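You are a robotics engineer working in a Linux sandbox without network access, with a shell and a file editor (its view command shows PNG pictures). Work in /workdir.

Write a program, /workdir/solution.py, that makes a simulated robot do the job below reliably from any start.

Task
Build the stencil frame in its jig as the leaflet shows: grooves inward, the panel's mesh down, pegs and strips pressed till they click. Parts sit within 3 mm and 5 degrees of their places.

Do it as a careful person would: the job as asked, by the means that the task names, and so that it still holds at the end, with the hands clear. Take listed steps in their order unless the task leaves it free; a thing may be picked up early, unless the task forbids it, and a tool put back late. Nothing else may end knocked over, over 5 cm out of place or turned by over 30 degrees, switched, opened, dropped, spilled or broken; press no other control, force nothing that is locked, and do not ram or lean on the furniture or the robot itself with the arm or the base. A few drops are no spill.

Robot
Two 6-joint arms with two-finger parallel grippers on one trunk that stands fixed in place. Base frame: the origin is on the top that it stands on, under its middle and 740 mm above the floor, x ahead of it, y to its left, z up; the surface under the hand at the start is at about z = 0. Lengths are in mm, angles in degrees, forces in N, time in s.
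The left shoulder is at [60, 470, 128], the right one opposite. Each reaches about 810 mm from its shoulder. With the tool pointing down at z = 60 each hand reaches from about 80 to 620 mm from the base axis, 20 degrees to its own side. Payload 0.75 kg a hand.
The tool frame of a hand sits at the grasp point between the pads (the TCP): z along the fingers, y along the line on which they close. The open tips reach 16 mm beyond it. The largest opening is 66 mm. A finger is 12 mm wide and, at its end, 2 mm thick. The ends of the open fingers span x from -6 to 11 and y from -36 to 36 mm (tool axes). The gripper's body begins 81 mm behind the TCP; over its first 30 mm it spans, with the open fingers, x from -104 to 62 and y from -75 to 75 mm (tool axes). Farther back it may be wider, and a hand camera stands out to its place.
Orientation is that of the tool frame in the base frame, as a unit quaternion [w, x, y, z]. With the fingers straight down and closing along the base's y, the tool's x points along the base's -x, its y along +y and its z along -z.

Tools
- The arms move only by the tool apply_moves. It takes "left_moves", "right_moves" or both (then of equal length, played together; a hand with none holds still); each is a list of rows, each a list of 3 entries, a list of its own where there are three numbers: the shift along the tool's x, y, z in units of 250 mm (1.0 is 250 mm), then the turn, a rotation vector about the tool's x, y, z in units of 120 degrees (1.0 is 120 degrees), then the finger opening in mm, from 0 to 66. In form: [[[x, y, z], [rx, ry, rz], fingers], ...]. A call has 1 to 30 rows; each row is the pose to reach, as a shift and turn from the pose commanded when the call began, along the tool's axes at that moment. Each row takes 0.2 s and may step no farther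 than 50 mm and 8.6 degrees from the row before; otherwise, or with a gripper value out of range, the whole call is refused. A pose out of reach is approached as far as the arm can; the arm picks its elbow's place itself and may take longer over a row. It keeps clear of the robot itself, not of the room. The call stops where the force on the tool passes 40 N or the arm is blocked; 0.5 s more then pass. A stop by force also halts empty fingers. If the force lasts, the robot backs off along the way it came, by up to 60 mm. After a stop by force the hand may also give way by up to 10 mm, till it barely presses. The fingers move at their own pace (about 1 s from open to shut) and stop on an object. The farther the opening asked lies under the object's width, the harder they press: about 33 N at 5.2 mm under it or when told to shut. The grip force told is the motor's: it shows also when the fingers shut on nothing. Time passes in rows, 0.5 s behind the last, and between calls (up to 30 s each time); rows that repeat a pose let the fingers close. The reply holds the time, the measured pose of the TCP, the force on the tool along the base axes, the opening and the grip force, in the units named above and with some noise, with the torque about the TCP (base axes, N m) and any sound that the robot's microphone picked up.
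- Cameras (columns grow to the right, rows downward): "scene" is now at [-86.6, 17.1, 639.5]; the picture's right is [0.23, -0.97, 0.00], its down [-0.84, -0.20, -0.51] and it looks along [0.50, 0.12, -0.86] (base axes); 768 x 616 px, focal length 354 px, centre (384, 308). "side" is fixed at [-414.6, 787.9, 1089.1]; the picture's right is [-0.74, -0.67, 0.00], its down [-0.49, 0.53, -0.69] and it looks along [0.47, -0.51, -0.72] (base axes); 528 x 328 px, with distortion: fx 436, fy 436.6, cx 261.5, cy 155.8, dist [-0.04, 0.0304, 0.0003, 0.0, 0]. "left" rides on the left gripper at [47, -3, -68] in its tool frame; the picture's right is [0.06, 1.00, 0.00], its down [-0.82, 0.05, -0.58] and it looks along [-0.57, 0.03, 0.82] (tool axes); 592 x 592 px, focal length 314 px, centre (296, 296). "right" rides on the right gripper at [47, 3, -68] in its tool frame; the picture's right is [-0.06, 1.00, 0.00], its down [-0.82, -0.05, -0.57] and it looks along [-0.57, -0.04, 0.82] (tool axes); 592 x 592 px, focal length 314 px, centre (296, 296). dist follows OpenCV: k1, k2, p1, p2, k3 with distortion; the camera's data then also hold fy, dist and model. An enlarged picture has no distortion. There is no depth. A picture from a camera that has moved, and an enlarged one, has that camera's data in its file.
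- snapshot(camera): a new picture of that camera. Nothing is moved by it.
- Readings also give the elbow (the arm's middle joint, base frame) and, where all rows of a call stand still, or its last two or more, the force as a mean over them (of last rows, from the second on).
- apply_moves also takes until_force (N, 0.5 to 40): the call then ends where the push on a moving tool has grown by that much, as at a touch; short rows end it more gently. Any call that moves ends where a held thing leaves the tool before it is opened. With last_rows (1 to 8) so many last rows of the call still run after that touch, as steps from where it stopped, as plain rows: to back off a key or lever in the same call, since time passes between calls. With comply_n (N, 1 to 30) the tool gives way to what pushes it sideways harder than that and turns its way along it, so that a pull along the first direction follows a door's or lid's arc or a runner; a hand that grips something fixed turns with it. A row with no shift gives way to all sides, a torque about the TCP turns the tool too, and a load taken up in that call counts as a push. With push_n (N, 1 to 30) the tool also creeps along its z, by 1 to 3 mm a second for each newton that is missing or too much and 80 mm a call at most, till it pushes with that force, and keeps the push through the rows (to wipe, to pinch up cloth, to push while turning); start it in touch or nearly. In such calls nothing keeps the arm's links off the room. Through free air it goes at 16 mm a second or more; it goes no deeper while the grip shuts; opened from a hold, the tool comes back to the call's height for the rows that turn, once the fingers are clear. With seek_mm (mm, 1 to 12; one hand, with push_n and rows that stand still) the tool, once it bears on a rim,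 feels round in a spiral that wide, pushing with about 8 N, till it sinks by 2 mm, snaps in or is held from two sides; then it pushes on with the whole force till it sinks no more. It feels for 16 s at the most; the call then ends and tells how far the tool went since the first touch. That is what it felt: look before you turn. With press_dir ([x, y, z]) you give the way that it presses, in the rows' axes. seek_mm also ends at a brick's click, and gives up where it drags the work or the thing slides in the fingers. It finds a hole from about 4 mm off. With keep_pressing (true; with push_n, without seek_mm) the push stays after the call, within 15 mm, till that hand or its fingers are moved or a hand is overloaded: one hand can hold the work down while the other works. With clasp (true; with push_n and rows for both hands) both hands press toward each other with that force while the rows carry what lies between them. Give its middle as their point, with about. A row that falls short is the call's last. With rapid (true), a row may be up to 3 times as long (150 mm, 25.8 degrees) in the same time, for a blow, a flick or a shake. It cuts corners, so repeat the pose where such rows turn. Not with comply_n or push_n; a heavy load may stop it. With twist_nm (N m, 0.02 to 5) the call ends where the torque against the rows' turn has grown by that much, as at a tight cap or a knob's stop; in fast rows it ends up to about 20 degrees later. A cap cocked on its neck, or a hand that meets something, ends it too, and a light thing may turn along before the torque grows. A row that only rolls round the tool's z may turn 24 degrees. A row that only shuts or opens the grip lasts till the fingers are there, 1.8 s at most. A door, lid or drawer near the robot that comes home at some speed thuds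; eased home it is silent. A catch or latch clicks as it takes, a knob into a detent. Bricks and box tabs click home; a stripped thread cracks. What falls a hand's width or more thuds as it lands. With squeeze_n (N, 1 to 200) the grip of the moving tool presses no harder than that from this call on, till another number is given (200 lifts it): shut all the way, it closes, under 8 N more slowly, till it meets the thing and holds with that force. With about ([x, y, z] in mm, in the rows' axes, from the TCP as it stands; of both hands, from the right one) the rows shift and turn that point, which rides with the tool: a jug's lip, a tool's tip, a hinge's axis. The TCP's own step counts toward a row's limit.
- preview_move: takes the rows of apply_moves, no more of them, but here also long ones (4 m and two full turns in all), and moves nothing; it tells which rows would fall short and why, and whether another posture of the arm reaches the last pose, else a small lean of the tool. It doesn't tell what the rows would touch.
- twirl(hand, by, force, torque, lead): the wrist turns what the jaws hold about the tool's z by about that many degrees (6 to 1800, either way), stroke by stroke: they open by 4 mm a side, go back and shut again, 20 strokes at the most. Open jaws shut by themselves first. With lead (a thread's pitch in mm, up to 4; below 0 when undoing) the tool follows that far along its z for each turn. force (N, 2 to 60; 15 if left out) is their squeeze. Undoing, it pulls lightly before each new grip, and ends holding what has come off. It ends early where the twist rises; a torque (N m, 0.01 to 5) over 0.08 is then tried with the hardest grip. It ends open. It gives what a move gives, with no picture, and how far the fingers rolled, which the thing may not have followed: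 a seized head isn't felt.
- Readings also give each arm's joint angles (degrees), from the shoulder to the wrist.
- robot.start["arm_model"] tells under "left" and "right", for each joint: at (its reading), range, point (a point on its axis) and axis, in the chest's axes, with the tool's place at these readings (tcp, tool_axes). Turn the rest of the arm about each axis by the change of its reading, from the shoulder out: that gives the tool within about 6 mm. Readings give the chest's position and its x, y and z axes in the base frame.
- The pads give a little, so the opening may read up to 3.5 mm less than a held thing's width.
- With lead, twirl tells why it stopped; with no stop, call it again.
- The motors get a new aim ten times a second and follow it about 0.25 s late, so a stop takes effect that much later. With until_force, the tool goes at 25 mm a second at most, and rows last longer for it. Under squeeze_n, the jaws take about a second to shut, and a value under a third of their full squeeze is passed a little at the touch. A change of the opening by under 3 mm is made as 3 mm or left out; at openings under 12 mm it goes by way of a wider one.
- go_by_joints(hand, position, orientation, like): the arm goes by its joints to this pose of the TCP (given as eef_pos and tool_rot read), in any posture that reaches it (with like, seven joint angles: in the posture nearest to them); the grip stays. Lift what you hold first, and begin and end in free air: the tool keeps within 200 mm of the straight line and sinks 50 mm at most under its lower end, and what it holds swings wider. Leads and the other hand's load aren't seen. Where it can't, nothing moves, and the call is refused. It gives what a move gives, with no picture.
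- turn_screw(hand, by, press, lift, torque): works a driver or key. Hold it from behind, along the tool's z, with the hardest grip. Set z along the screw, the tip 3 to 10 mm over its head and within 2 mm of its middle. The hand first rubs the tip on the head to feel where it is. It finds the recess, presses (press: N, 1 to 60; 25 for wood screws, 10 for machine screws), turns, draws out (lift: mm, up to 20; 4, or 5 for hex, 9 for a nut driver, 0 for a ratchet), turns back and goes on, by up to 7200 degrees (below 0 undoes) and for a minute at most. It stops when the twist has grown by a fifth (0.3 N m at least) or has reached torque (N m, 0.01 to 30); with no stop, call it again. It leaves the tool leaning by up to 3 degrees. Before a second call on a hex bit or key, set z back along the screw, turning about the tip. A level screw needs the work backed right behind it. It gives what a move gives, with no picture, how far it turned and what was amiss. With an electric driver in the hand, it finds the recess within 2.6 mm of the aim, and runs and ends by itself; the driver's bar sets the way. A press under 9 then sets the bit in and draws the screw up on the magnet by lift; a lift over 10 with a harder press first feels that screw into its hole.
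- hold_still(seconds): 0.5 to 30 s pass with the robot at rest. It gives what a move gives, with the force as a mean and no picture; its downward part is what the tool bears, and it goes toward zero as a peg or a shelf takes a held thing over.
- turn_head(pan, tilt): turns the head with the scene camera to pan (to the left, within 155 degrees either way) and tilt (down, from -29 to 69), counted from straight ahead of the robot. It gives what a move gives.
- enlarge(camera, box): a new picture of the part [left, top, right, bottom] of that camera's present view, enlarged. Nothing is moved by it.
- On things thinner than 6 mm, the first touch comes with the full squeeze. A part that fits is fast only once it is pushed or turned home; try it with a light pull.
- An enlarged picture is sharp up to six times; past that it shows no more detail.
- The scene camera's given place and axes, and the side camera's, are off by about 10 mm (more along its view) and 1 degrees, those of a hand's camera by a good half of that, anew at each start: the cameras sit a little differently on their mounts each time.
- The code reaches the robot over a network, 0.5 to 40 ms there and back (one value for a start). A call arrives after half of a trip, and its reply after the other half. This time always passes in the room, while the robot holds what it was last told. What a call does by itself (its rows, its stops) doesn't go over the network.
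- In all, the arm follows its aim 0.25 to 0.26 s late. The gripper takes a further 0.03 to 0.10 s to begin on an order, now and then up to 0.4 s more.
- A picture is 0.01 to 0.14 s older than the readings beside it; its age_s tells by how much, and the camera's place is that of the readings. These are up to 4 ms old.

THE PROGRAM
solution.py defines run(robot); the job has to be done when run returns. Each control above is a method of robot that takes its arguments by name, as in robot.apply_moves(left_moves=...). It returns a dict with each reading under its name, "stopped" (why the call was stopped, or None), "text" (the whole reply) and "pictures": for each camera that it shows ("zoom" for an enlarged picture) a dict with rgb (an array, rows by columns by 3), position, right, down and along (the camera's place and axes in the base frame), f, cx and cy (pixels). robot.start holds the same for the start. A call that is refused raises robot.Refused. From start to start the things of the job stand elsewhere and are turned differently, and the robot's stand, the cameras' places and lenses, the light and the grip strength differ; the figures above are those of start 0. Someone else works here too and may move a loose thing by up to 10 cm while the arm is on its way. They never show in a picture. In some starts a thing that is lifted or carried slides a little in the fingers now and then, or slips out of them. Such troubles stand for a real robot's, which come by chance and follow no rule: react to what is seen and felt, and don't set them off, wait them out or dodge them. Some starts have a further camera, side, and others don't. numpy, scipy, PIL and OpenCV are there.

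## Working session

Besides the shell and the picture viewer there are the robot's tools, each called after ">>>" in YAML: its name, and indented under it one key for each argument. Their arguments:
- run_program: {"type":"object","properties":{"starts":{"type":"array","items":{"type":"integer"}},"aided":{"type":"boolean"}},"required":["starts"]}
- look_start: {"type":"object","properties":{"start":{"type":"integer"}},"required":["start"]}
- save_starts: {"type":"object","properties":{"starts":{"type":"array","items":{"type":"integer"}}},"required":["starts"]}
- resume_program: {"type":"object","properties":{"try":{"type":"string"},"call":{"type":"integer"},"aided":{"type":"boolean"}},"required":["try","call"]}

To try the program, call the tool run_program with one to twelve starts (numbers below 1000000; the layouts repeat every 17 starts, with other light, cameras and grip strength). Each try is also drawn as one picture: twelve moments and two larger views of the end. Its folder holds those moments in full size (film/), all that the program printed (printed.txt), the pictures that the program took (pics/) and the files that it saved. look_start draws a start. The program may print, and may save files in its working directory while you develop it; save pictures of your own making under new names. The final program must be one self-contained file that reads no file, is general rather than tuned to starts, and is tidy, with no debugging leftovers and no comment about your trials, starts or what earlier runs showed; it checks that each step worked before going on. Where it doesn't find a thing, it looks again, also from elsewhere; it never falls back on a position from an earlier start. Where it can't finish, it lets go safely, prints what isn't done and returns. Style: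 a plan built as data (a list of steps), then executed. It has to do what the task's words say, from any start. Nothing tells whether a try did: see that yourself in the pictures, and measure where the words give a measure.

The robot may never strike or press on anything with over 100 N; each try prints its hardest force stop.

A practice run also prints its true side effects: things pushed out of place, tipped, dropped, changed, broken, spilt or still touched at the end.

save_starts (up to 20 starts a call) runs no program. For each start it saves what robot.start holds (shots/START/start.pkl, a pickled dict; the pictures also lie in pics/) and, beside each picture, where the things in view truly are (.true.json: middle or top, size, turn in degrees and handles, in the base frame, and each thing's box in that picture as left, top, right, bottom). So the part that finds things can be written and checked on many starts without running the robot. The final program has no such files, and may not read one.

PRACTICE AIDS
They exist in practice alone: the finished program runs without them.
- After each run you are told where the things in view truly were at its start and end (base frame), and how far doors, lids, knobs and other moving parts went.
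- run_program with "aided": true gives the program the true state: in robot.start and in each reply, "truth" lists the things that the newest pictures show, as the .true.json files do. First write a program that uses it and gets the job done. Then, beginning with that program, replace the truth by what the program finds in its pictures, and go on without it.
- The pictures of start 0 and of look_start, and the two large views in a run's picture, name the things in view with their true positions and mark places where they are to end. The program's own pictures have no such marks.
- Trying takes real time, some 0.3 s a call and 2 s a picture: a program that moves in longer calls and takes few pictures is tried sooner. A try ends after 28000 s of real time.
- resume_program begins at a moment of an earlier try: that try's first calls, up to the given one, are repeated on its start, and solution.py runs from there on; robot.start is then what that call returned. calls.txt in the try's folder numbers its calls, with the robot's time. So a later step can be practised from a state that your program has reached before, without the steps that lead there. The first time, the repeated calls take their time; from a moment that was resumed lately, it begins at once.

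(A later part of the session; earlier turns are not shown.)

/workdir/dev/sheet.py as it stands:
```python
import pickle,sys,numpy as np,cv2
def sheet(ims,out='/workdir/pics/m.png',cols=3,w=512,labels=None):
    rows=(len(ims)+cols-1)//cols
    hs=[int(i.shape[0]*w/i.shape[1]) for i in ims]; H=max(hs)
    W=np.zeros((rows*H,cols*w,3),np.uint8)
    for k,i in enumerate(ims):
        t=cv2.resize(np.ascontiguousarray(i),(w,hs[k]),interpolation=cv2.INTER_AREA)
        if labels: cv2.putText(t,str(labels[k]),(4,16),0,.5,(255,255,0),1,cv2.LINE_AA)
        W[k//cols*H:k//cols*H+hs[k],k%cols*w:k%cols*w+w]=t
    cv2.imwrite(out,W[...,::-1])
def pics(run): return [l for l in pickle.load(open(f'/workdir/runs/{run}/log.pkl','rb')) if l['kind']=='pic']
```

```bash
cd /workdir && cat src/m_plan.py src/n_watch.py src/o_skill.py exp/e2.py exp/log.py
```

```text
# ---------------------------------------------------------------- where the parts go, and by which hands

PLACES = {'long bar': [pose(rot_z(180), (0, 83.3, 33)), pose(at=(0, -83.3, 33))],
          'short bar': [pose(rot_z(90), (113, 0, 33)), pose(rot_z(-90), (-113, 0, 33))],
          'peg': [pose(at=(x, y, 40)) for x in (113, -113) for y in (83, -83)],
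          'panel': [pose(at=(0, 0, 33))],
          'strip': [pose(at=(x, y, 42.5)) for x in (45, -45) for y in (83.3 - SLOT_Y, SLOT_Y - 83.3)]
          + [pose(rot_z(90), (x, 0, 42.5)) for x in (113 - SLOT_Y, SLOT_Y - 113)]}
LET_GO = {'long bar': 0, 'short bar': 0, 'peg': 5, 'panel': 7.5, 'strip': 3}     # height over its place at which a part is left


def free_places(cell, kind):
    taken = [p.place for p in cell.parts if p.kind == kind]
    return [i for i in range(KIT[kind]) if i not in taken]


def seating(cell, kind, hand, grips, widths, room):
    """For each free place and each grip, the cost of setting the part down there and the opening to let it go."""
    return {i: standing(hand, shifted(PLACES[kind][i], LET_GO[kind] * UP) @ grips, widths, room) for i in free_places(cell, kind)}


def finishing(cell, kind, room):
    """For each hand and grasp, the least cost of seating a part."""
    grasps = GRASPS[kind]
    return {hand: grasps.best_alike(np.min([c for c, _ in seating(cell, kind, hand, grasps.grips, grasps.widths, room).values()], 0))
            for hand in cell.hands}


def racked(at):
    return at[2, 2] > 0.9 and norm(at[:2, 3] - RACK_SLOTS, axis=1).min() < 6


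def attitudes(part):
    """The poses by which a part may be taken, with their costs: a tilted strip rights itself between the pads."""
    at = part.pose
    if part.kind == 'peg':
        axis = at[:3, 2]
        level = unit(np.cross(UP if abs(axis[2]) < 0.9 else X, axis))
        return [(pose(np.c_[np.cross(level, axis), level, axis], at[:3, 3]), 0)]
    rolls = (0, 10, -10, 20, -20) if part.kind == 'strip' and not racked(at) else (0,)
    return [(at @ pose(at=4.5 * Z) @ pose(rot_x(roll)) @ pose(at=-4.5 * Z), abs(roll) / 5) for roll in rolls]


def first_holds(cell, part, hands):
    """The cost, the number of the grasp and the hold for each way of picking a part up."""
    grasps, room, out = GRASPS[part.kind], cell.room(part), []
    poses, extras = zip(*attitudes(part))
    for hand in hands:
        costs, openings = np.moveaxis([standing(hand, at @ grasps.grips, grasps.widths, room) for at in poses], 1, 0)
        costs = costs + np.array(extras)[:, None] + grasps.costs
        out += [(costs[k, i], i, Hold(hand, grasps.grips[i], grasps.widths[i], openings[k, i], poses[k]))
                for i, k in enumerate(costs.argmin(0)) if np.isfinite(costs[k, i])]
    return out


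def plan_pick(cell, part, hands):
    """The holds that take a lying part to a place, with their cost."""
    room = cell.room(part)
    finish = finishing(cell, part.kind, room)
    starts = [(cost, finish[hold.hand][i], hold) for cost, i, hold in first_holds(cell, part, hands)]
    return chain_of_holds(part.kind, starts, finish, cell.hands, room)
# ---------------------------------------------------------------- close looks with the hands' cameras

CAMERA_DOUBT = (0.6, 0.6, 0.6, 0.15, 0.15, 0.15)
IN_FINGERS = np.array([3, 0.5, 3, 3, 8, 1.5])       # how far a part may be from where it is thought to be held
ON_ITS_OWN = np.array([2, 2, 3, 4, 4, 3])           # the same for one that has been let go


def bars_in_jig(cell, but=None):
    return [p for p in cell.lying(but) if p.place is not None and p.kind.endswith('bar')]


def place_of(cell, kind, index):
    """A place, moved along with the bars that make it."""
    at = PLACES[kind][index]
    bars = [] if kind == 'long bar' else [p for p in bars_in_jig(cell) if p.kind == {'short bar': 'long bar', 'peg': 'short bar'}.get(kind, p.kind)]
    if kind in SMALL:
        bars = [min(bars, key=lambda p: p.shape.distance(carry(inverse(p.pose), at[None, :3, 3]))[0])]
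    steps = np.array([gap(at, bar.pose @ inverse(PLACES[bar.kind][bar.place]) @ at) for bar in bars] or [np.zeros(6)])
    step = steps.mean(0) * (1, 1, 0, 0, 0, 1)
    if kind == 'short bar':
        step[5] = -math.degrees((steps[0, 0] - steps[1, 0]) / (bars[0].pose[1, 3] - bars[1].pose[1, 3]))
    return nudged(at, step)


class Look:
    """Pictures of one part by one or both hands, fitted together with the jig and the bars in it."""

    def __init__(self, cell, part, hands, zoom=1):
        self.part, self.hands = part, hands
        self.views = [hand.picture(zoom if i else 1) for i, hand in enumerate(hands)]
        for hand, view in zip(hands, self.views):
            view.hiding += [(shape, inverse(view.camera) @ at, 2.0) for shape, at in cell.other(hand).gripper()]
        by_jig = np.abs(hands[0].tool[:2, 3]).max() < 170 and hands[0].tool[2, 3] < 125
        self.marks = [CORNERS, JIG] if by_jig else []
        self.bars = bars_in_jig(cell, part) if by_jig else []
        self.others = [p.body for p in cell.lying(part) if p not in self.bars and norm(p.pose[:2, 3]) < 300]

    def arrange(self, x, guess, pivot, held):
        """The poses of the part, the cameras and the bars for some parameters."""
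        count = 6 + 6 * len(self.views)
        cameras = [nudged(view.camera, step) for view, step in zip(self.views, x[6:count].reshape(-1, 6))]
        at = pivot @ nudged(ORIGIN, x[:6]) @ inverse(pivot) @ guess
        bars = [nudged(bar.pose, np.array([a, b, 0, 0, 0, c])) for bar, (a, b, c) in zip(self.bars, x[count:].reshape(-1, 3))]
        return cameras[0] @ inverse(self.views[0].camera) @ at if held else at, cameras, bars

    def fit(self, guess, pivot, doubt, reach, held):
        """The share of the part's edges that are found near a guess, and the poses that go with it."""
        def layout(x):
            at, cameras, bars = self.arrange(x, guess, pivot, held)
            things = [(self.part.shape, at)] + [(b.shape, p) for b, p in zip(self.bars, bars)] + [(s, ORIGIN) for s in self.marks]
            entries = []
            for view, eye in zip(self.views, inverse(np.array(cameras))):
                seen = [(shape, eye @ p, 0.5) for shape, p in things + self.others]
                entries += [(view, *seen[i][:2], seen[:i] + seen[i + 1:] + view.hiding) for i in range(len(things))]
            return entries

        x, covariance, traces = solve(layout, np.r_[doubt, CAMERA_DOUBT * len(self.views), (0.7, 0.7, 0.4) * len(self.bars)], reach)
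        own = traces[::len(traces) // len(self.views)]
        say('    fit', self.part.kind, x[:6], '+-', np.sqrt(covariance.diagonal()[:6]), [(t.count, round(support([t]), 2)) for t in own], x[6:], show(traces))
        return (support(own) * min(1, sum(t.count for t in own) / 30), *self.arrange(x, guess, pivot, held))

    def best(self, guesses, pivot, doubt, held):
        """Tries guesses till one fits well, and keeps what the best of them tells. Gives its score."""
        fits = []
        for guess, reach in guesses:
            fits.append(self.fit(guess, pivot, doubt, reach, held))
            if fits[-1][0] > CLEARLY_SEEN[self.part.kind]:
                break
        score, at, cameras, bars = max(fits, key=lambda fit: fit[0])
        self.frames = {hand: view.camera @ inverse(camera) for hand, view, camera in zip(self.hands, self.views, cameras)}
        if score > SURE[self.part.kind] * 0.8:
            self.part.pose = at
            for bar, moved in zip(self.bars, bars):
                bar.pose = moved
        return score


CLEARLY_SEEN = {'long bar': 0.6, 'short bar': 0.6, 'panel': 0.5, 'strip': 0.6, 'peg': 0.5}


def watch_held(cell, hand, helper=None, grips=(), zoom=1):
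    """Measures how a part lies in the fingers. Gives, for each hand, the move from true poses to those to send it to."""
    part = hand.held
    look = Look(cell, part, [hand] + [helper] * bool(helper), zoom)
    pivot = hand.tool @ pose(at=PINCH)
    guesses = [(hand.tool @ inverse(grip), 2.5) for grip in (hand.grip, *grips)]
    guesses += [(pivot @ pose(rot_y(angle)) @ inverse(pivot) @ guesses[0][0], 6) for angle in (0, 14, -14)]
    if look.best(guesses, pivot, IN_FINGERS, True) <= SURE[part.kind] * 0.8:
        raise Trouble(f'the {part.kind} is not in the fingers as it should be')
    hand.grip = inverse(look.frames[hand] @ part.pose) @ hand.tool
    return look.frames


def watch_placed(cell, part, hands):
    """Measures where a part has come to lie in the frame. Tells whether it is there at all."""
    home = shifted(part.pose, (PLACES[part.kind][part.place][2, 3] - part.pose[2, 3]) * UP)
    return Look(cell, part, hands).best([(part.pose, 2.5), (home, 2.5), (part.pose, 6)], part.pose, ON_ITS_OWN, False) > SURE[part.kind] * 0.8


def watch_lying(cell, hand, part):
    """Measures from close by where a loose part lies."""
    view, bodies = hand.picture(), cell.bodies(part)
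    cell.sight(hand, view, 2.5)
    seen = rated(part.kind, part.pose, [view], bodies, 4, cell.ground)
    if part.kind in SMALL and seen.score < 0.75:
        others = outline_guesses(view, part.kind, part.pose[:3, 3], bodies)
        seen = best_of(part.kind, [seen.pose] + others, [view], bodies, cell.ground)
    say('    lying', part.kind, gap(part.pose, seen.pose), seen.score, show(fit_pose(part.shape, seen.pose, [view], bodies, .3, [.01] * 6)[1]))
    if seen.score < SURE[part.kind] or any(seen.overlaps(p) for p in cell.lying(part)):
        cell.parts.remove(part)
        raise Trouble(f'a {part.kind} is no longer where it was')
    part.pose = min(seen.pose @ alike(part.kind), key=lambda at: norm(gap(at, part.pose)[3:]))


def viewpoint(cell, helper, hand, posture, point):
    """A posture from which one hand's camera sees, from the side, a point under the other hand; or None."""
    rng, count = np.random.default_rng(3), 3000
    cameras = np.tile(ORIGIN, (count, 1, 1))
    cameras[:, :3, :3] = (rotations(2, rng.uniform(0, 360, count)) @ rotations(1, rng.uniform(115, 150, count))
                          @ rotations(2, rng.uniform(0, 360, count)))
    sight, reach, tool = cameras[:, :3, 2], rng.uniform(150, 330, count), hand.arm.tool(posture)
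    cameras[:, :3, 3] = point - sight * reach[:, None]
    postures = helper.arm.joints(cameras @ inverse(helper.arm.mount))
    own = unit(point - (tool @ hand.arm.mount)[:3, 3])
    costs = reach / 90 + 4 * (sight @ own) ** 2 - 1.5 * sight[:, 2] + np.where(joint_room(postures) > 8, 0, np.inf)
    order = np.argsort(costs + np.abs(postures - helper.q).max(1) / 150)[:min(np.isfinite(costs).sum(), 300)]
    shapes = [shape for shape, _ in hand.gripper()]
    bodies = [(shape, tool @ back(way)) for shape in shapes for way in (-10, STAND_BACK)] + [(hand.held.shape, tool @ inverse(hand.grip))]
    order = order[(cell.room().for_travel(helper, postures[order], bodies) > 28) & (arms_apart(helper, postures[order], hand, posture) > 140)]
    marks = carry(inverse(tool), point + np.array([(x, y, z) for x in (-4, 4) for y in (-4, 4) for z in (-5, 6)]))
    for i in order:
        if hand.held.kind not in SMALL or not any(shape.hides(marks, carry(inverse(tool), cameras[i, :3, 3]), 1).any() for shape in shapes):
            return postures[i]
    return None
# ---------------------------------------------------------------- picking, passing, seating and pressing

ENTRY = {'long bar': 9, 'short bar': 10, 'peg': 18, 'panel': 15, 'strip': 9}     # height over its place at which a part goes in
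SLACK = {'long bar': (0.7, 0.7, 1.5, 0.8, 0.8, 0.35), 'short bar': (0.5, 0.5, 1.5, 0.7, 0.7, 0.4),
         'peg': (0.6, 0.6, 1.8, 2.5, 2.5, 8), 'panel': (0.6, 0.6, 1.8, 0.9, 0.9, 0.35), 'strip': (0.5, 0.5, 1.6, 1.5, 1.5, 0.8)}
REACHING = (1.0, 1.0, 1.0, 2.5, 2.5, 2.5)


def reach_for(hand, goal):
    """Brings the open fingers round a part, along their length."""
    if hand.slide(goal @ back(18), 15):
        hand.settle(goal @ back(18), PINCH, np.multiply(REACHING, (1.3, 1.3, 3, 1, 1, 1)), 3)
    left = hand.settle(goal, PINCH, REACHING, 4) if hand.sure and hand.slide(goal, 7, 1) else math.inf
    say('    reach', left, gap(goal @ pose(at=PINCH), hand.tool @ pose(at=PINCH)))
    if left > 3:
        raise Trouble('something is in the way of the fingers')


def close_on(hand, part, hold):
    hand.set_fingers(0, 2)
    say('    close', hold.width, hand.opening, hand.reply[hand.name + '_grasp_force'])
    if not max(hold.width - 5, 1) < hand.opening < hold.width + 3:
        hand.set_fingers(hold.opening)
        raise Trouble(f'the fingers missed a {part.kind}')
    hand.held, hand.width = part, hand.opening


def centred(hand, at, hold):
    """The grip on a part that was at a pose, once the pads have drawn it into line between them."""
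    step = gap(ORIGIN, inverse(at @ hold.grip @ pose(at=PINCH)) @ hand.tool @ pose(at=PINCH)) * (1, 0, 1, 0, 1, 0)
    return hold.grip @ pose(at=PINCH) @ nudged(ORIGIN, step) @ pose(at=-PINCH)


def pick_up(cell, part):
    """Takes a loose part and lifts it. Gives the hand that holds it."""
    for _ in range(4):
        cost, holds = plan_pick(cell, part, cell.hands)
        if holds is None:
            raise Trouble(f'there is no way to take a {part.kind}')
        hold, hand = holds[0], holds[0].hand
        say('  pick', part.kind, part.pose[:3, 3], 'tilt', angle_between(part.pose[:3, 2], UP), 'cost', cost, [(h.hand.name, float(h.width), float(h.opening)) for h in holds], 'lean', angle_between((hold.at @ hold.grip)[:3, 2], -UP))
        cell.park(cell.other(hand))
        hand.asked = float(hold.opening)
        cell.travel(hand, hand.arm.joints(hold.at @ hold.grip @ back(STAND_BACK)), 3)
        before = [at for at, _ in attitudes(part)]
        watch_lying(cell, hand, part)
        now = [at for at, _ in attitudes(part)]
        if len(now) == len(before):
            at = now[np.argmin([norm(b - hold.at) for b in before])]
            costs, openings = standing(hand, np.array([at @ hold.grip]), np.array([hold.width]), cell.room(part))
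            if np.isfinite(costs[0]) and norm(gap(at, hold.at) / (6, 6, 6, 10, 10, 10)) < 1:
                break
    else:
        raise Trouble(f'a {part.kind} cannot be made out')
    hand.asked = float(openings[0])
    reach_for(hand, at @ hold.grip)
    grip, as_it_lay = centred(hand, at, hold), inverse(part.pose) @ hand.tool
    close_on(hand, part, hold)
    hand.grip = grip
    hand.slide(shifted(hand.tool, 35 * UP), 10, 2)
    watch_held(cell, hand, grips=[as_it_lay] if part.kind == 'strip' else [])
    return hand


def hand_over(cell, giver, hold):
    """Passes a part to the other hand, unless a close look shows that the two grips don't go together."""
    part, taker = giver.held, hold.hand
    cell.park(taker)
    cell.travel(giver, giver.arm.joints(hold.at @ giver.grip))
    taker.asked = float(hold.opening)
    cell.travel(taker, taker.arm.joints(giver.tool @ inverse(giver.grip) @ hold.grip @ back(STAND_BACK)), 3)
    at = watch_held(cell, giver, taker)[taker] @ part.pose
    if not np.isfinite(passing(giver.grip, giver.width, hold.grip[None], [hold.width], 1.0)[0]):
        return
    reach_for(taker, at @ hold.grip)
    grip = centred(taker, at, hold)
    close_on(taker, part, hold)
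    taker.grip, giver.held = grip, None
    giver.set_fingers(giver.width + TAKING_ROOM + 2, 1)
    giver.slide(giver.tool @ back(STAND_BACK), 14, 2)
    watch_held(cell, taker, giver)


def height_over(hand, place):
    """How far the part in a hand is above a place."""
    return (hand.tool @ inverse(hand.grip))[2, 3] - place[2, 3]


def enter(hand, place):
    """Lines a part up just over its place and lowers it. Tells whether it went in."""
    kind = hand.held.kind
    tip = carry(inverse(hand.grip), (0, 0, hand.held.shape.low[2]))
    q = hand.arm.joints(shifted(place, (ENTRY[kind] - 0.5) * UP) @ hand.grip)
    down = np.array([0, -1 / hand.arm.slopes(q, tip)[2, 1], 0, 0, 0, 0])       # the shoulder alone lowers it most exactly
    hover = hand.arm.tool(q - 4 * down)
    hand.slide(hover, 6)
    left = hand.settle(hover, tip, SLACK[kind])
    say('    hover', left, gap(hover @ pose(at=tip), hand.tool @ pose(at=tip)))
    hand.ease(down * (height_over(hand, place) - ENTRY[kind] + 5), 4)
    say('    enter', height_over(hand, place) - ENTRY[kind], gap(place, hand.tool @ inverse(hand.grip)), carry(hand.tool, tip) - place[:3, 3])
    return height_over(hand, place) < ENTRY[kind] - 2.5


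def seat(cell, hand, index, turned, opening):
    """Puts the part in a hand into a place and lets it go."""
    part, helper, kind = hand.held, cell.other(hand), hand.held.kind
    over = shifted(place_of(cell, kind, index) @ turned, (ENTRY[kind] + 7) * UP)
    cell.park(helper)
    cell.travel(hand, hand.arm.joints(shifted(over, 18 * UP) @ hand.grip))
    hand.slide(over @ hand.grip, 10, 3)
    helper.asked = WIDE
    view = viewpoint(cell, helper, hand, hand.q, over[:3, 3] + (part.shape.low[2] - 1) * UP)
    say('    view', view)
    if view is not None:
        cell.travel(helper, view, 3)
    for _ in range(6):
        frames = watch_held(cell, hand, helper if view is not None else None, zoom=2 if kind in SMALL else 1)
        place = frames[hand] @ place_of(cell, kind, index) @ turned
        if enter(hand, place):
            break
        hand.slide(shifted(hand.tool, 7 * UP), 6, 3)
    else:
        raise Trouble(f'a {kind} will not go in')
    for _ in range(2):
        hand.slide(shifted(place, LET_GO[kind] * UP) @ hand.grip, 4, 1)
        say('    down', gap(place, hand.tool @ inverse(hand.grip)))
    part.pose, part.place, hand.held = inverse(frames[hand]) @ hand.tool @ inverse(hand.grip), index, None
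    if kind not in SMALL:
        part.pose[2, 3] = PLACES[kind][index][2, 3]
    hand.set_fingers(opening, 1)
    hand.slide(hand.tool @ back(STAND_BACK), 12, 3)
    there = watch_placed(cell, part, [hand] + [helper] * (view is not None))
    say('    placed', there, gap(place_of(cell, kind, index) @ turned, part.pose), 'abs', gap(PLACES[kind][index] @ turned, part.pose))


def bring(cell, part):
    """Takes a loose part to a free place, from hand to hand if need be."""
    hand = pick_up(cell, part)
    for _ in range(6):
        hand = next(h for h in cell.hands if h.held)
        room, turns = cell.room(), alike(part.kind)
        ways = seating(cell, part.kind, hand, turns @ hand.grip, np.full(len(turns), hand.width), room)
        cost, index, k = min((costs.min(), index, costs.argmin()) for index, (costs, _) in ways.items())
        start = Hold(hand, hand.grip, hand.width, None, None)
        total, holds = chain_of_holds(part.kind, [(0, cost, start)], finishing(cell, part.kind, room), cell.hands, room)
        say('  plan', hand.name, cost, total, index, holds and [(h.hand.name, float(h.width), round(angle_between(h.grip[:3, 2], -UP))) for h in holds])
        if holds is None:
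            break
        if len(holds) == 1:
            return seat(cell, hand, index, turns[k], ways[index][1][k])
        hand_over(cell, hand, holds[1])
    raise Trouble(f'a {part.kind} cannot be brought to its place')


def pressing_pose(cell, point):
    """The hand, and the pose of its tool, that can best press down on a point with shut fingers."""
    tools = np.array([pose(turn(rot_z(way) @ X * lean) @ rot_z(yaw) @ DOWN) for yaw in range(0, 360, 30)
                      for lean in range(0, 41, 10) for way in range(0, 360 if lean else 1, 30)])
    ends = carry(tools, [(x, y, 16) for x in (-1.45, 8.45) for y in (-2.1, 2.1)])
    lowest = ends[..., 2] < ends[..., 2].min(1, keepdims=True) + 0.4
    tools = shifted(tools, point - (ends * lowest[..., None]).sum(1) / lowest.sum(1, keepdims=True))
    room, ways = cell.room(), []
    for hand in cell.hands:
        costs = standing(hand, shifted(tools, 9 * UP), np.zeros(len(tools)), room)[0] + 8 * (1 + tools[:, 2, 2])
        costs += np.nan_to_num(np.abs(hand.arm.joints(tools) - hand.q).max(1)) / 100
        ways.append((costs.min(), hand, tools[costs.argmin()]))
    cost, hand, tool = min(ways, key=lambda way: way[0])
    if not np.isfinite(cost):
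        raise Trouble('neither hand can press there')
    return hand, tool


def press(cell, part):
    """Presses a peg or a strip down till it clicks."""
    top = part.pose @ pose(at=part.shape.high * Z)
    home = PLACES[part.kind][part.place][2, 3] + part.shape.high[2]
    hand, tool = pressing_pose(cell, top[:3, 3])
    tip = carry(inverse(tool), top[:3, 3])
    cell.park(cell.other(hand))
    hand.asked = 0.0
    cell.travel(hand, hand.arm.joints(shifted(tool, 25 * UP)))
    hand.slide(shifted(tool, 4 * UP), 10)
    hand.settle(shifted(tool, 4 * UP), tip, (1, 1, 2, 4, 4, 8), 4)
    for force in (3, 8, 14, 20, 26, 32):
        aim = hand.arm.joints(shifted(tool, min(carry(hand.tool, tip)[2] - top[2, 3], 0) * UP))
        bend = hand.arm.slopes(aim, tip)[2] * -force * 0.0573 / STIFFNESS
        start, goal = hand.nominal.joints(hand.command), aim + bend - hand.trail(aim, np.clip(bend / 0.3, -1, 1))
        done = hand.send([start + (goal - start) * share for share in (0.4, 0.8, 1, 1)])
        say('    press', hand.name, force, carry(hand.tool, tip) - (*top[:2, 3], home), hand.reply[hand.name + '_ft_force'])
        if not done:
            break
    start, goal = hand.nominal.joints(hand.command), hand.arm.joints(shifted(hand.tool, 6 * UP))
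    hand.send([start + (goal - hand.trail(goal, 0) - start) * share for share in (0.35, 0.7, 1)])
    hand.slide(hand.tool @ back(STAND_BACK), 20, 3)
    part.pose = shifted(part.pose, (home - top[2, 3]) * UP)
    there = watch_placed(cell, part, [hand])
    say('    pressed', there, (part.pose - PLACES[part.kind][part.place])[:3, 3], angle_between(part.pose[:3, 2], UP))
def run(robot):
    c = Cell(robot); c.set_up()
    for kind in KIT:
        for _ in range(KIT[kind]):
            part = min(c.loose(kind), key=lambda p: min([x[0] for x in first_holds(c, p, c.hands)], default=99))
            say('STEP', kind, robot.n, robot.clock)
            bring(c, part)
            if kind in SMALL: press(c, part)
    for h in c.hands: c.park(h)
run = _wrap(run)
import pickle as _pickle, time as _time, traceback as _traceback
np.set_printoptions(precision=2, suppress=True, linewidth=190)
_OUT = [None]
def say(*a):
    if _OUT[0] is None: _OUT[0] = open('out.txt', 'w')
    print(*[round(float(x), 2) if isinstance(x, (float, np.floating)) else x for x in a], file=_OUT[0], flush=True)
class _Logged:
    def __init__(s, r):
        s.r = r; s.start = r.start; s.Refused = r.Refused; s.n = 0; s.f = open('calls.pkl', 'wb'); s.clock = 0; s.put('start', {}, r.start)
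    def put(s, name, kw, rep):
        if isinstance(rep, dict):
            s.clock = rep.get('clock', s.clock)
            rep = dict(rep, pictures={k: dict(p, rgb=cv2.imencode('.png', p['rgb'])[1] if name == 'start' else None) for k, p in (rep.get('pictures') or {}).items()})
        _pickle.dump((name, kw, rep), s.f); s.f.flush()
    def __getattr__(s, name):
        def call(**kw):
            try: rep = getattr(s.r, name)(**kw)
            except s.Refused as e: s.put(name, kw, str(e)); say('REFUSED', name, e); raise
            s.n += 1; s.put(name, kw, rep)
            if rep.get('stopped'): say('  STOP', s.n, rep['stopped'])
            for l in rep['text'].split('\n'):
                if l.split(':')[0] not in rep and l.strip() and name not in ('snapshot', 'enlarge'): say('  TEXT', s.n, l[:200])
            for k in rep:
                if 'sound' in k and rep[k]: say('  SOUND', s.n, k, rep[k])
            return rep
        return call
ROBOT = [None]
def _wrap(f):
    def run(robot):
        ROBOT[0] = r = _Logged(robot); t = _time.time()
        try: f(r)
        except BaseException: say(_traceback.format_exc())
        say('END calls', r.n, 'clock', r.clock, 'wall', _time.time() - t, 'cpu', _time.process_time())
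    return run
_SHOWN = [0]
def show(traces):
    _SHOWN[0] += 1; ims = []
    for v in dict.fromkeys(t.view for t in traces):
        im = (255 * (v.rgb / 255.) ** .7).astype(np.uint8)
        for t in traces:
            if t.count and t.view is v:
                for p, q in zip(t.pixel, t.match(np.zeros(t.count), .3)[2]): cv2.circle(im, tuple((p * 16).round().astype(int).tolist()), 14, (0, 255, 0) if q > .3 else (255, 0, 0), -1, cv2.LINE_AA, 4)
        ims.append(cv2.resize(im, (592 * im.shape[1] // im.shape[0], 592)))
    cv2.imwrite(f'fit{_SHOWN[0]:03d}.jpg', np.hstack(ims)[..., ::-1])
    return f'#{_SHOWN[0]}@{ROBOT[0].n}'
```

```bash
cd /workdir && cat dev/load.py dev/fits.py dev/calls.py dev/sub.py dev/build.py dev/dry.py; ls runs | tail -20; ls runs/017_start2 | head -20; ls runs/017_start2/pics | wc -l
```

```text
import glob,pickle,sys,time,json,os
_G=globals()
for _f in sorted(glob.glob('/workdir/src/*.py')): exec(compile(open(_f).read(),_f,'exec'),_G)
from sheet import sheet,pics
np.set_printoptions(precision=2,suppress=True,linewidth=170)
def draw(traces,k=1,gamma=.7,spread=.3):
    v=traces[0].view; im=(255*(v.rgb/255.)**gamma).astype(np.uint8)
    im=cv2.resize(im,None,fx=k,fy=k,interpolation=cv2.INTER_CUBIC)
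    for t in traces:
        if not t.count or t.view is not v: continue
        s=t.match(np.zeros(t.count),spread)[2]
        for p,q in zip(t.pixel,s): cv2.circle(im,tuple((((p+.5)*k-.5)*16).round().astype(int).tolist()),20,(0,255,0) if q>.3 else (255,0,0),-1,cv2.LINE_AA,4)
    return im
def loadpic(f):
    d=json.load(open(f[:-4]+'.json')); d['rgb']=cv2.imread(f)[...,::-1].copy(); return d
def scene_tiles(s):
    return [loadpic(f) for f in sorted(glob.glob(f'/workdir/runs/0{"09" if s<12 else "10"}_start{s}/pics/*_zoom.png'))]
def truth(s):
    T={}
    for f in glob.glob(f'/workdir/shots/{s}/pics/*.true.json'):
        for t in json.load(open(f))['things']: T[t['name'],tuple(t['centre'])]=t
    return list(T.values())
Y0={s:80 for s in range(17)}; Y0.update({3:30,4:30,5:180,13:180,6:-120,15:-120,16:-120,14:-20})
KIND={'long frame bar':'long bar','short frame bar':'short bar','stencil panel':'panel','corner peg':'peg','locking strip':'strip'}
def true_base(s): return inverse(pose(rot_z(-90),[370,Y0[s%17],0]))
"""fits.py run n[l|r] ... -> pics/m.png"""
import sys,cv2,os; sys.path.insert(0,'/workdir/dev')
from sheet import sheet
ims=[];lab=[];run=None
for a in sys.argv[1:]:
    if 'start' in a: run=a; continue
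    im=cv2.imread(f'/workdir/runs/{run}/fit{int(a.rstrip("lr")):03d}.jpg')[...,::-1]
    for k in range(im.shape[1]//592):
        if a[-1] in 'lr' and 'lr'[k]!=a[-1]: continue
        ims.append(im[:,592*k:592*k+592]); lab.append(f'{run[4:]} #{a}')
sheet(ims,cols=min(len(ims),int(os.environ.get('C',3))),w=int(os.environ.get('W',420)),labels=lab)
import pickle,glob
def calls(run):
    f=open(f'/workdir/runs/{run}/calls.pkl','rb'); out=[]
    while True:
        try: out.append(pickle.load(f))
        except EOFError: return out
def sub(p,a,b,n=1):
    p='/workdir/'+p; s=open(p).read(); assert a in s,(p,a); open(p,'w').write(s.replace(a,b) if n==0 else s.replace(a,b,n))
def between(p,a,b,new):
    p='/workdir/'+p; s=open(p).read(); i=s.index(a); j=s.index(b,i) if b else len(s); open(p,'w').write(s[:i]+new+s[j:])
import glob,sys
extra=sys.argv[1:]
head=open('/workdir/src/0_head.py').read()
body=[open(f).read().strip('\n') for f in sorted(glob.glob('/workdir/src/*.py'))[1:]]
txt=head.strip('\n')+'\n\n\n'+'\n\n\n'.join(body)+'\n'
for e in extra: txt+='\n\n'+open(e).read()
open('/workdir/solution.py','w').write(txt); print(len(txt.splitlines()),'lines')
"""Dry run: ideal arms, blank pictures, vision returns its guess."""
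import sys; sys.path.insert(0,'/workdir/dev')
import load, traceback
from load import *
G=load._G
L=pickle.load(open('/workdir/dev/layouts.pkl','rb')); start0=pickle.load(open('/workdir/shots/0/start.pkl','rb'))
V='-v' in sys.argv
G['say']=lambda *a: print(*[round(float(x),2) if isinstance(x,(float,np.floating)) else x for x in a]) if V else None
G['show']=lambda t:''
class Fake:
    Refused=RuntimeError
    def __init__(s):
        s.start=start0; s.n=0; s.rows=0; s.pics=0; s.arms={'left':Arm(1),'right':Arm(-1)}; s.open={'left':66,'right':66}; s.width={'left':0,'right':0}; s.cmd={}; s.q={}
    def reply(s):
        r={'stopped':None,'text':'','sound':''}
        for h in s.cell.hands:
            t=h.nominal.tool(s.q[h.name]); n=h.name
            r.update({n+'_joint angles':np.insert(s.q[n]*h.signs,2,0),n+'_eef_pos':t[:3,3],n+'_tool_rot':np.roll(Rotation.from_matrix(t[:3,:3]).as_quat(),1),n+'_grip_width':s.open[n],n+'_grasp_force':0,n+'_ft_force':0})
        return r
    def move(s,n,t):
        h=s.cell.hands[n=='right']; c=h.nominal.joints(t); assert np.isfinite(c).all(),'unreachable'
        s.cmd[n]=t; lo,hi=c+h.trail(c,1),c+h.trail(c,-1); s.q[n]=np.clip(s.q[n],lo,hi)
    def go_by_joints(s,hand,position,orientation,like): s.move(hand,pose(Rotation.from_quat(np.roll(orientation,-1)).as_matrix(),position)); s.n+=1; return s.reply()
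    def apply_moves(s,**k):
        s.n+=1
        for key,rows in k.items():
            n=key[:-6]; c=last=s.cmd[n]; s.rows+=len(rows)
            for a,b,o in rows:
                t=c@pose(turn(np.array(b)*120),np.array(a)*250); d=gap(last,t); assert norm(d[:3])<50 and norm(d[3:])<8.6 and type(o) is float; last=t; s.move(n,t)
                if o>s.width[n]: s.width[n]=0
                s.open[n]=max(o,s.width[n])
        return s.reply()
    def snapshot(s,camera,box=None):
        s.pics+=1; h=s.cell.hands[camera=='right']; t=h.nominal.tool(s.q[camera])@h.nominal.mount
        return {'pictures':{'zoom' if box else camera:dict(rgb=np.zeros((592,592,3),np.uint8),f=314*(2 if box else 1),cx=296,cy=296,position=t[:3,3],right=t[:3,0],down=t[:3,1],along=t[:3,2])}}
    enlarge=snapshot
def fake(s):
    r=Fake(); c=r.cell=Cell(r); base=true_base(s)
    c.scenery=[(x,ORIGIN) for x in (CORNERS,RACKS,JIG,BACKDROP)]+[(PEDESTALS,base)]
    c.fixed=Terrain().plus([(BOARD,ORIGIN),(POLE,base)]+c.scenery); c.ground=Terrain().plus((x,ORIGIN) for x in STATION).grown(-3)
    for h in c.hands: h.arm=Arm(h.side,base); h.q=r.q[h.name]=c.parked(h)
    for h in c.hands: h.anchor(c.parked(h))
    c.parts=[Part(k,a) for k,a in L[s]]; return c,r
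G['support']=lambda *a:.9
G['rated']=lambda kind,guess,*a,**k: Part(kind,guess,[],.9,100)
if '-f' in sys.argv:
    Look.fit=lambda s,guess,pivot,doubt,reach,held:(.9,guess,[v.camera for v in s.views],[b.pose for b in s.bars])
    G['fit_pose']=lambda *a:(0,0)
Cell.sight=lambda *a:True
G['STIFFNESS']=STIFFNESS*100
_close=G['close_on']
def close_on(hand,part,hold): hand.robot.width[hand.name]=hold.width; _close(hand,part,hold)
G['close_on']=close_on
if __name__=='__main__':
  for s in [int(a) for a in sys.argv[1:] if a[0]!='-'] or range(17):
    c,r=fake(s); t0=time.time()
    try:
        for kind in KIT:
            for _ in range(KIT[kind]):
                part=min(c.loose(kind),key=lambda p:min([x[0] for x in first_holds(c,p,c.hands)],default=99)); bring(c,part)
                if kind in SMALL: press(c,part)
        for h in c.hands: c.park(h)
    except Trouble as e: print(s,kind,'TROUBLE',e,[(f.name,f.lineno) for f in traceback.extract_tb(e.__traceback__)[1:]])
    print(s,'calls',r.n,'rows',r.rows,'pics',r.pics,'cpu',round(time.time()-t0),flush=True)
009_start6
009_start7
009_start8
009_start9
010_start12
010_start13
010_start14
010_start15
010_start16
011_start0
012_start0
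013_start3
014_start3
015_start3
016_start2
016_start5
016_start6
017_start2
017_start3
017_start6
calls.pkl
calls.txt
film
film.png
fit001.jpg
fit002.jpg
fit003.jpg
fit004.jpg
fit005.jpg
fit006.jpg
fit007.jpg
fit008.jpg
fit009.jpg
fit010.jpg
fit011.jpg
fit012.jpg
fit013.jpg
fit014.jpg
fit015.jpg
fit016.jpg
242
```

```bash
cd /workdir && grep -n "panel" -A0 runs/017_start2/out.txt | cut -c1-260; echo; grep -n "panel" runs/017_start3/out.txt | cut -c1-260
```

```text
179:STEP panel 411 702.4
180:  pick panel [-300.37   70.15   17.95] tilt 0.06 cost 2.97 [('left', 10.0, 24.0)] lean 0.06
181:    lying panel [-2.25 -0.04  1.57 -1.13 -0.03 -0.03] 0.97 #49@416
--
184:    fit panel [ 2.26 -0.11 -0.02  2.83  0.22  0.23] +- [1.51 0.05 0.56 0.98 0.5  0.06] [(99, 1.0)] [-0.  0. -0. -0.  0.  0.] #50@428
--
187:    fit panel [-0.17  0.28  2.59 -1.72 -1.2   0.22] +- [0.35 0.04 0.21 0.18 0.12 0.04] [(100, 0.93), (220, 0.49)] [-0.9  -0.12 -0.4  -0.22  0.38  0.29  0.24  0.01  0.09 -0.   -0.07 -0.01  0.15 -0.23  0.01 -0.05 -0.25  0.04 -0.06 -0.21  0.41  0.8   0.8  -0.
--
192:    fit panel [ 0.99 -0.24  0.9   0.15 -1.2   0.47] +- [0.57 0.52 0.55 0.21 0.14 0.12] [(184, 0.53), (220, 0.52)] [ 0.84  0.03 -0.42  0.06 -0.14  0.01 -0.75 -0.05  0.38 -0.12  0.2  -0.12] #52@442

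179:STEP panel 408 680.5
180:  pick panel [-303.29  106.09   18.23] tilt 0.13 cost 3.02 [('left', 10.0, 24.0)] lean 0.13
181:    lying panel [ 0.1  -3.18  2.52 -0.28 -1.06 -0.04] 0.96 #50@413
204:<run_path>.Trouble: the panel has slipped in the fingers
```

```bash
cd /workdir && sed -n 179,200p runs/017_start2/out.txt | cut -c1-200; sed -n 179,190p runs/017_start3/out.txt | cut -c1-200; ls runs/017_start2/pics | tail -40; C=3 W=592 python3 dev/fits.py 017_start2 49 50 51 52 017_start3 50
```

```text
STEP panel 411 702.4
  pick panel [-300.37   70.15   17.95] tilt 0.06 cost 2.97 [('left', 10.0, 24.0)] lean 0.06
    lying panel [-2.25 -0.04  1.57 -1.13 -0.03 -0.03] 0.97 #49@416
    reach 0.32 [-0.25  0.19  0.22 -0.23 -0.49 -0.13]
    close 10 9.9 32.9
    fit panel [ 2.26 -0.11 -0.02  2.83  0.22  0.23] +- [1.51 0.05 0.56 0.98 0.5  0.06] [(99, 1.0)] [-0.  0. -0. -0.  0.  0.] #50@428
  plan left 1.78 1.78 0 [('left', 9.9, 3)]
    view [ 35.67  54.96  32.91  43.11 107.14 -33.  ]
    fit panel [-0.17  0.28  2.59 -1.72 -1.2   0.22] +- [0.35 0.04 0.21 0.18 0.12 0.04] [(100, 0.93), (220, 0.49)] [-0.9  -0.12 -0.4  -0.22  0.38  0.29  0.24  0.01  0.09 -0.   -0.07 -0.01  0.15 -0.23  
    hover 0.85 [-0.3   0.42 -0.08  0.37 -0.18  0.12]
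    enter -3.21 [-0.56  0.39 11.79  0.42 -0.25  0.22] [-0.45  0.5   1.79]
    down [ 0.32 -0.77  8.64 -0.05 -0.17  0.15]
    down [ 0.42 -0.76  8.54 -0.06 -0.16  0.06]
    fit panel [ 0.99 -0.24  0.9   0.15 -1.2   0.47] +- [0.57 0.52 0.55 0.21 0.14 0.12] [(184, 0.53), (220, 0.52)] [ 0.84  0.03 -0.42  0.06 -0.14  0.01 -0.75 -0.05  0.38 -0.12  0.2  -0.12] #52@442
    placed True [-0.51 -0.48  0.9  -0.2   1.04  0.53] abs [-0.81 -1.29  0.9  -0.2   1.04  0.33]
STEP strip 442 748.0
  pick strip [ 332.11 -200.18    7.84] tilt 0.73 cost 2.8 [('right', 23.0, 37.0)] lean 0.73
    lying strip [0.03 0.43 0.   0.28 2.11 0.15] 0.77 #53@446
    reach 0.6 [-0.6   0.05  0.32  0.61  0.2   0.22]
    close 23.0 22.1 33.9
    fit strip [-0.03  0.06  0.63  2.5  -1.72  0.03] +- [0.07 0.04 0.21 1.1  0.41 0.1 ] [(86, 0.95)] [-0. -0.  0.  0. -0.  0.] #54@454
  plan right 1.41 1.41 4 [('right', 22.1, 3)]
STEP panel 408 680.5
  pick panel [-303.29  106.09   18.23] tilt 0.13 cost 3.02 [('left', 10.0, 24.0)] lean 0.13
    lying panel [ 0.1  -3.18  2.52 -0.28 -1.06 -0.04] 0.96 #50@413
    reach 0.6 [ 0.4   0.14  0.6   0.83 -0.31  0.15]
    close 10 10.0 33.5
  STOP 423 stopped in row 5 (left hand): the held thing left the tool; the commanded pose is now the measured one
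Traceback (most recent call last):
  File "solution.py", line 1990, in run
    try: f(r)
         ~^^^
  File "solution.py", line 2013, in run
    bring(c, part)
419_right.json
419_right.png
429_left.json
429_left.png
430_zoom.json
430_zoom.png
444_left.json
444_left.png
445_right.json
445_right.png
459_right.json
459_right.png
464_left.json
464_left.png
476_left.json
476_left.png
481_left.json
481_left.png
482_right.json
482_right.png
490_left.json
490_left.png
491_right.json
491_right.png
495_right.json
495_right.png
503_right.json
503_right.png
507_right.json
507_right.png
521_right.json
521_right.png
531_right.json
531_right.png
540_right.json
540_right.png
548_right.json
548_right.png
562_right.json
562_right.png
```

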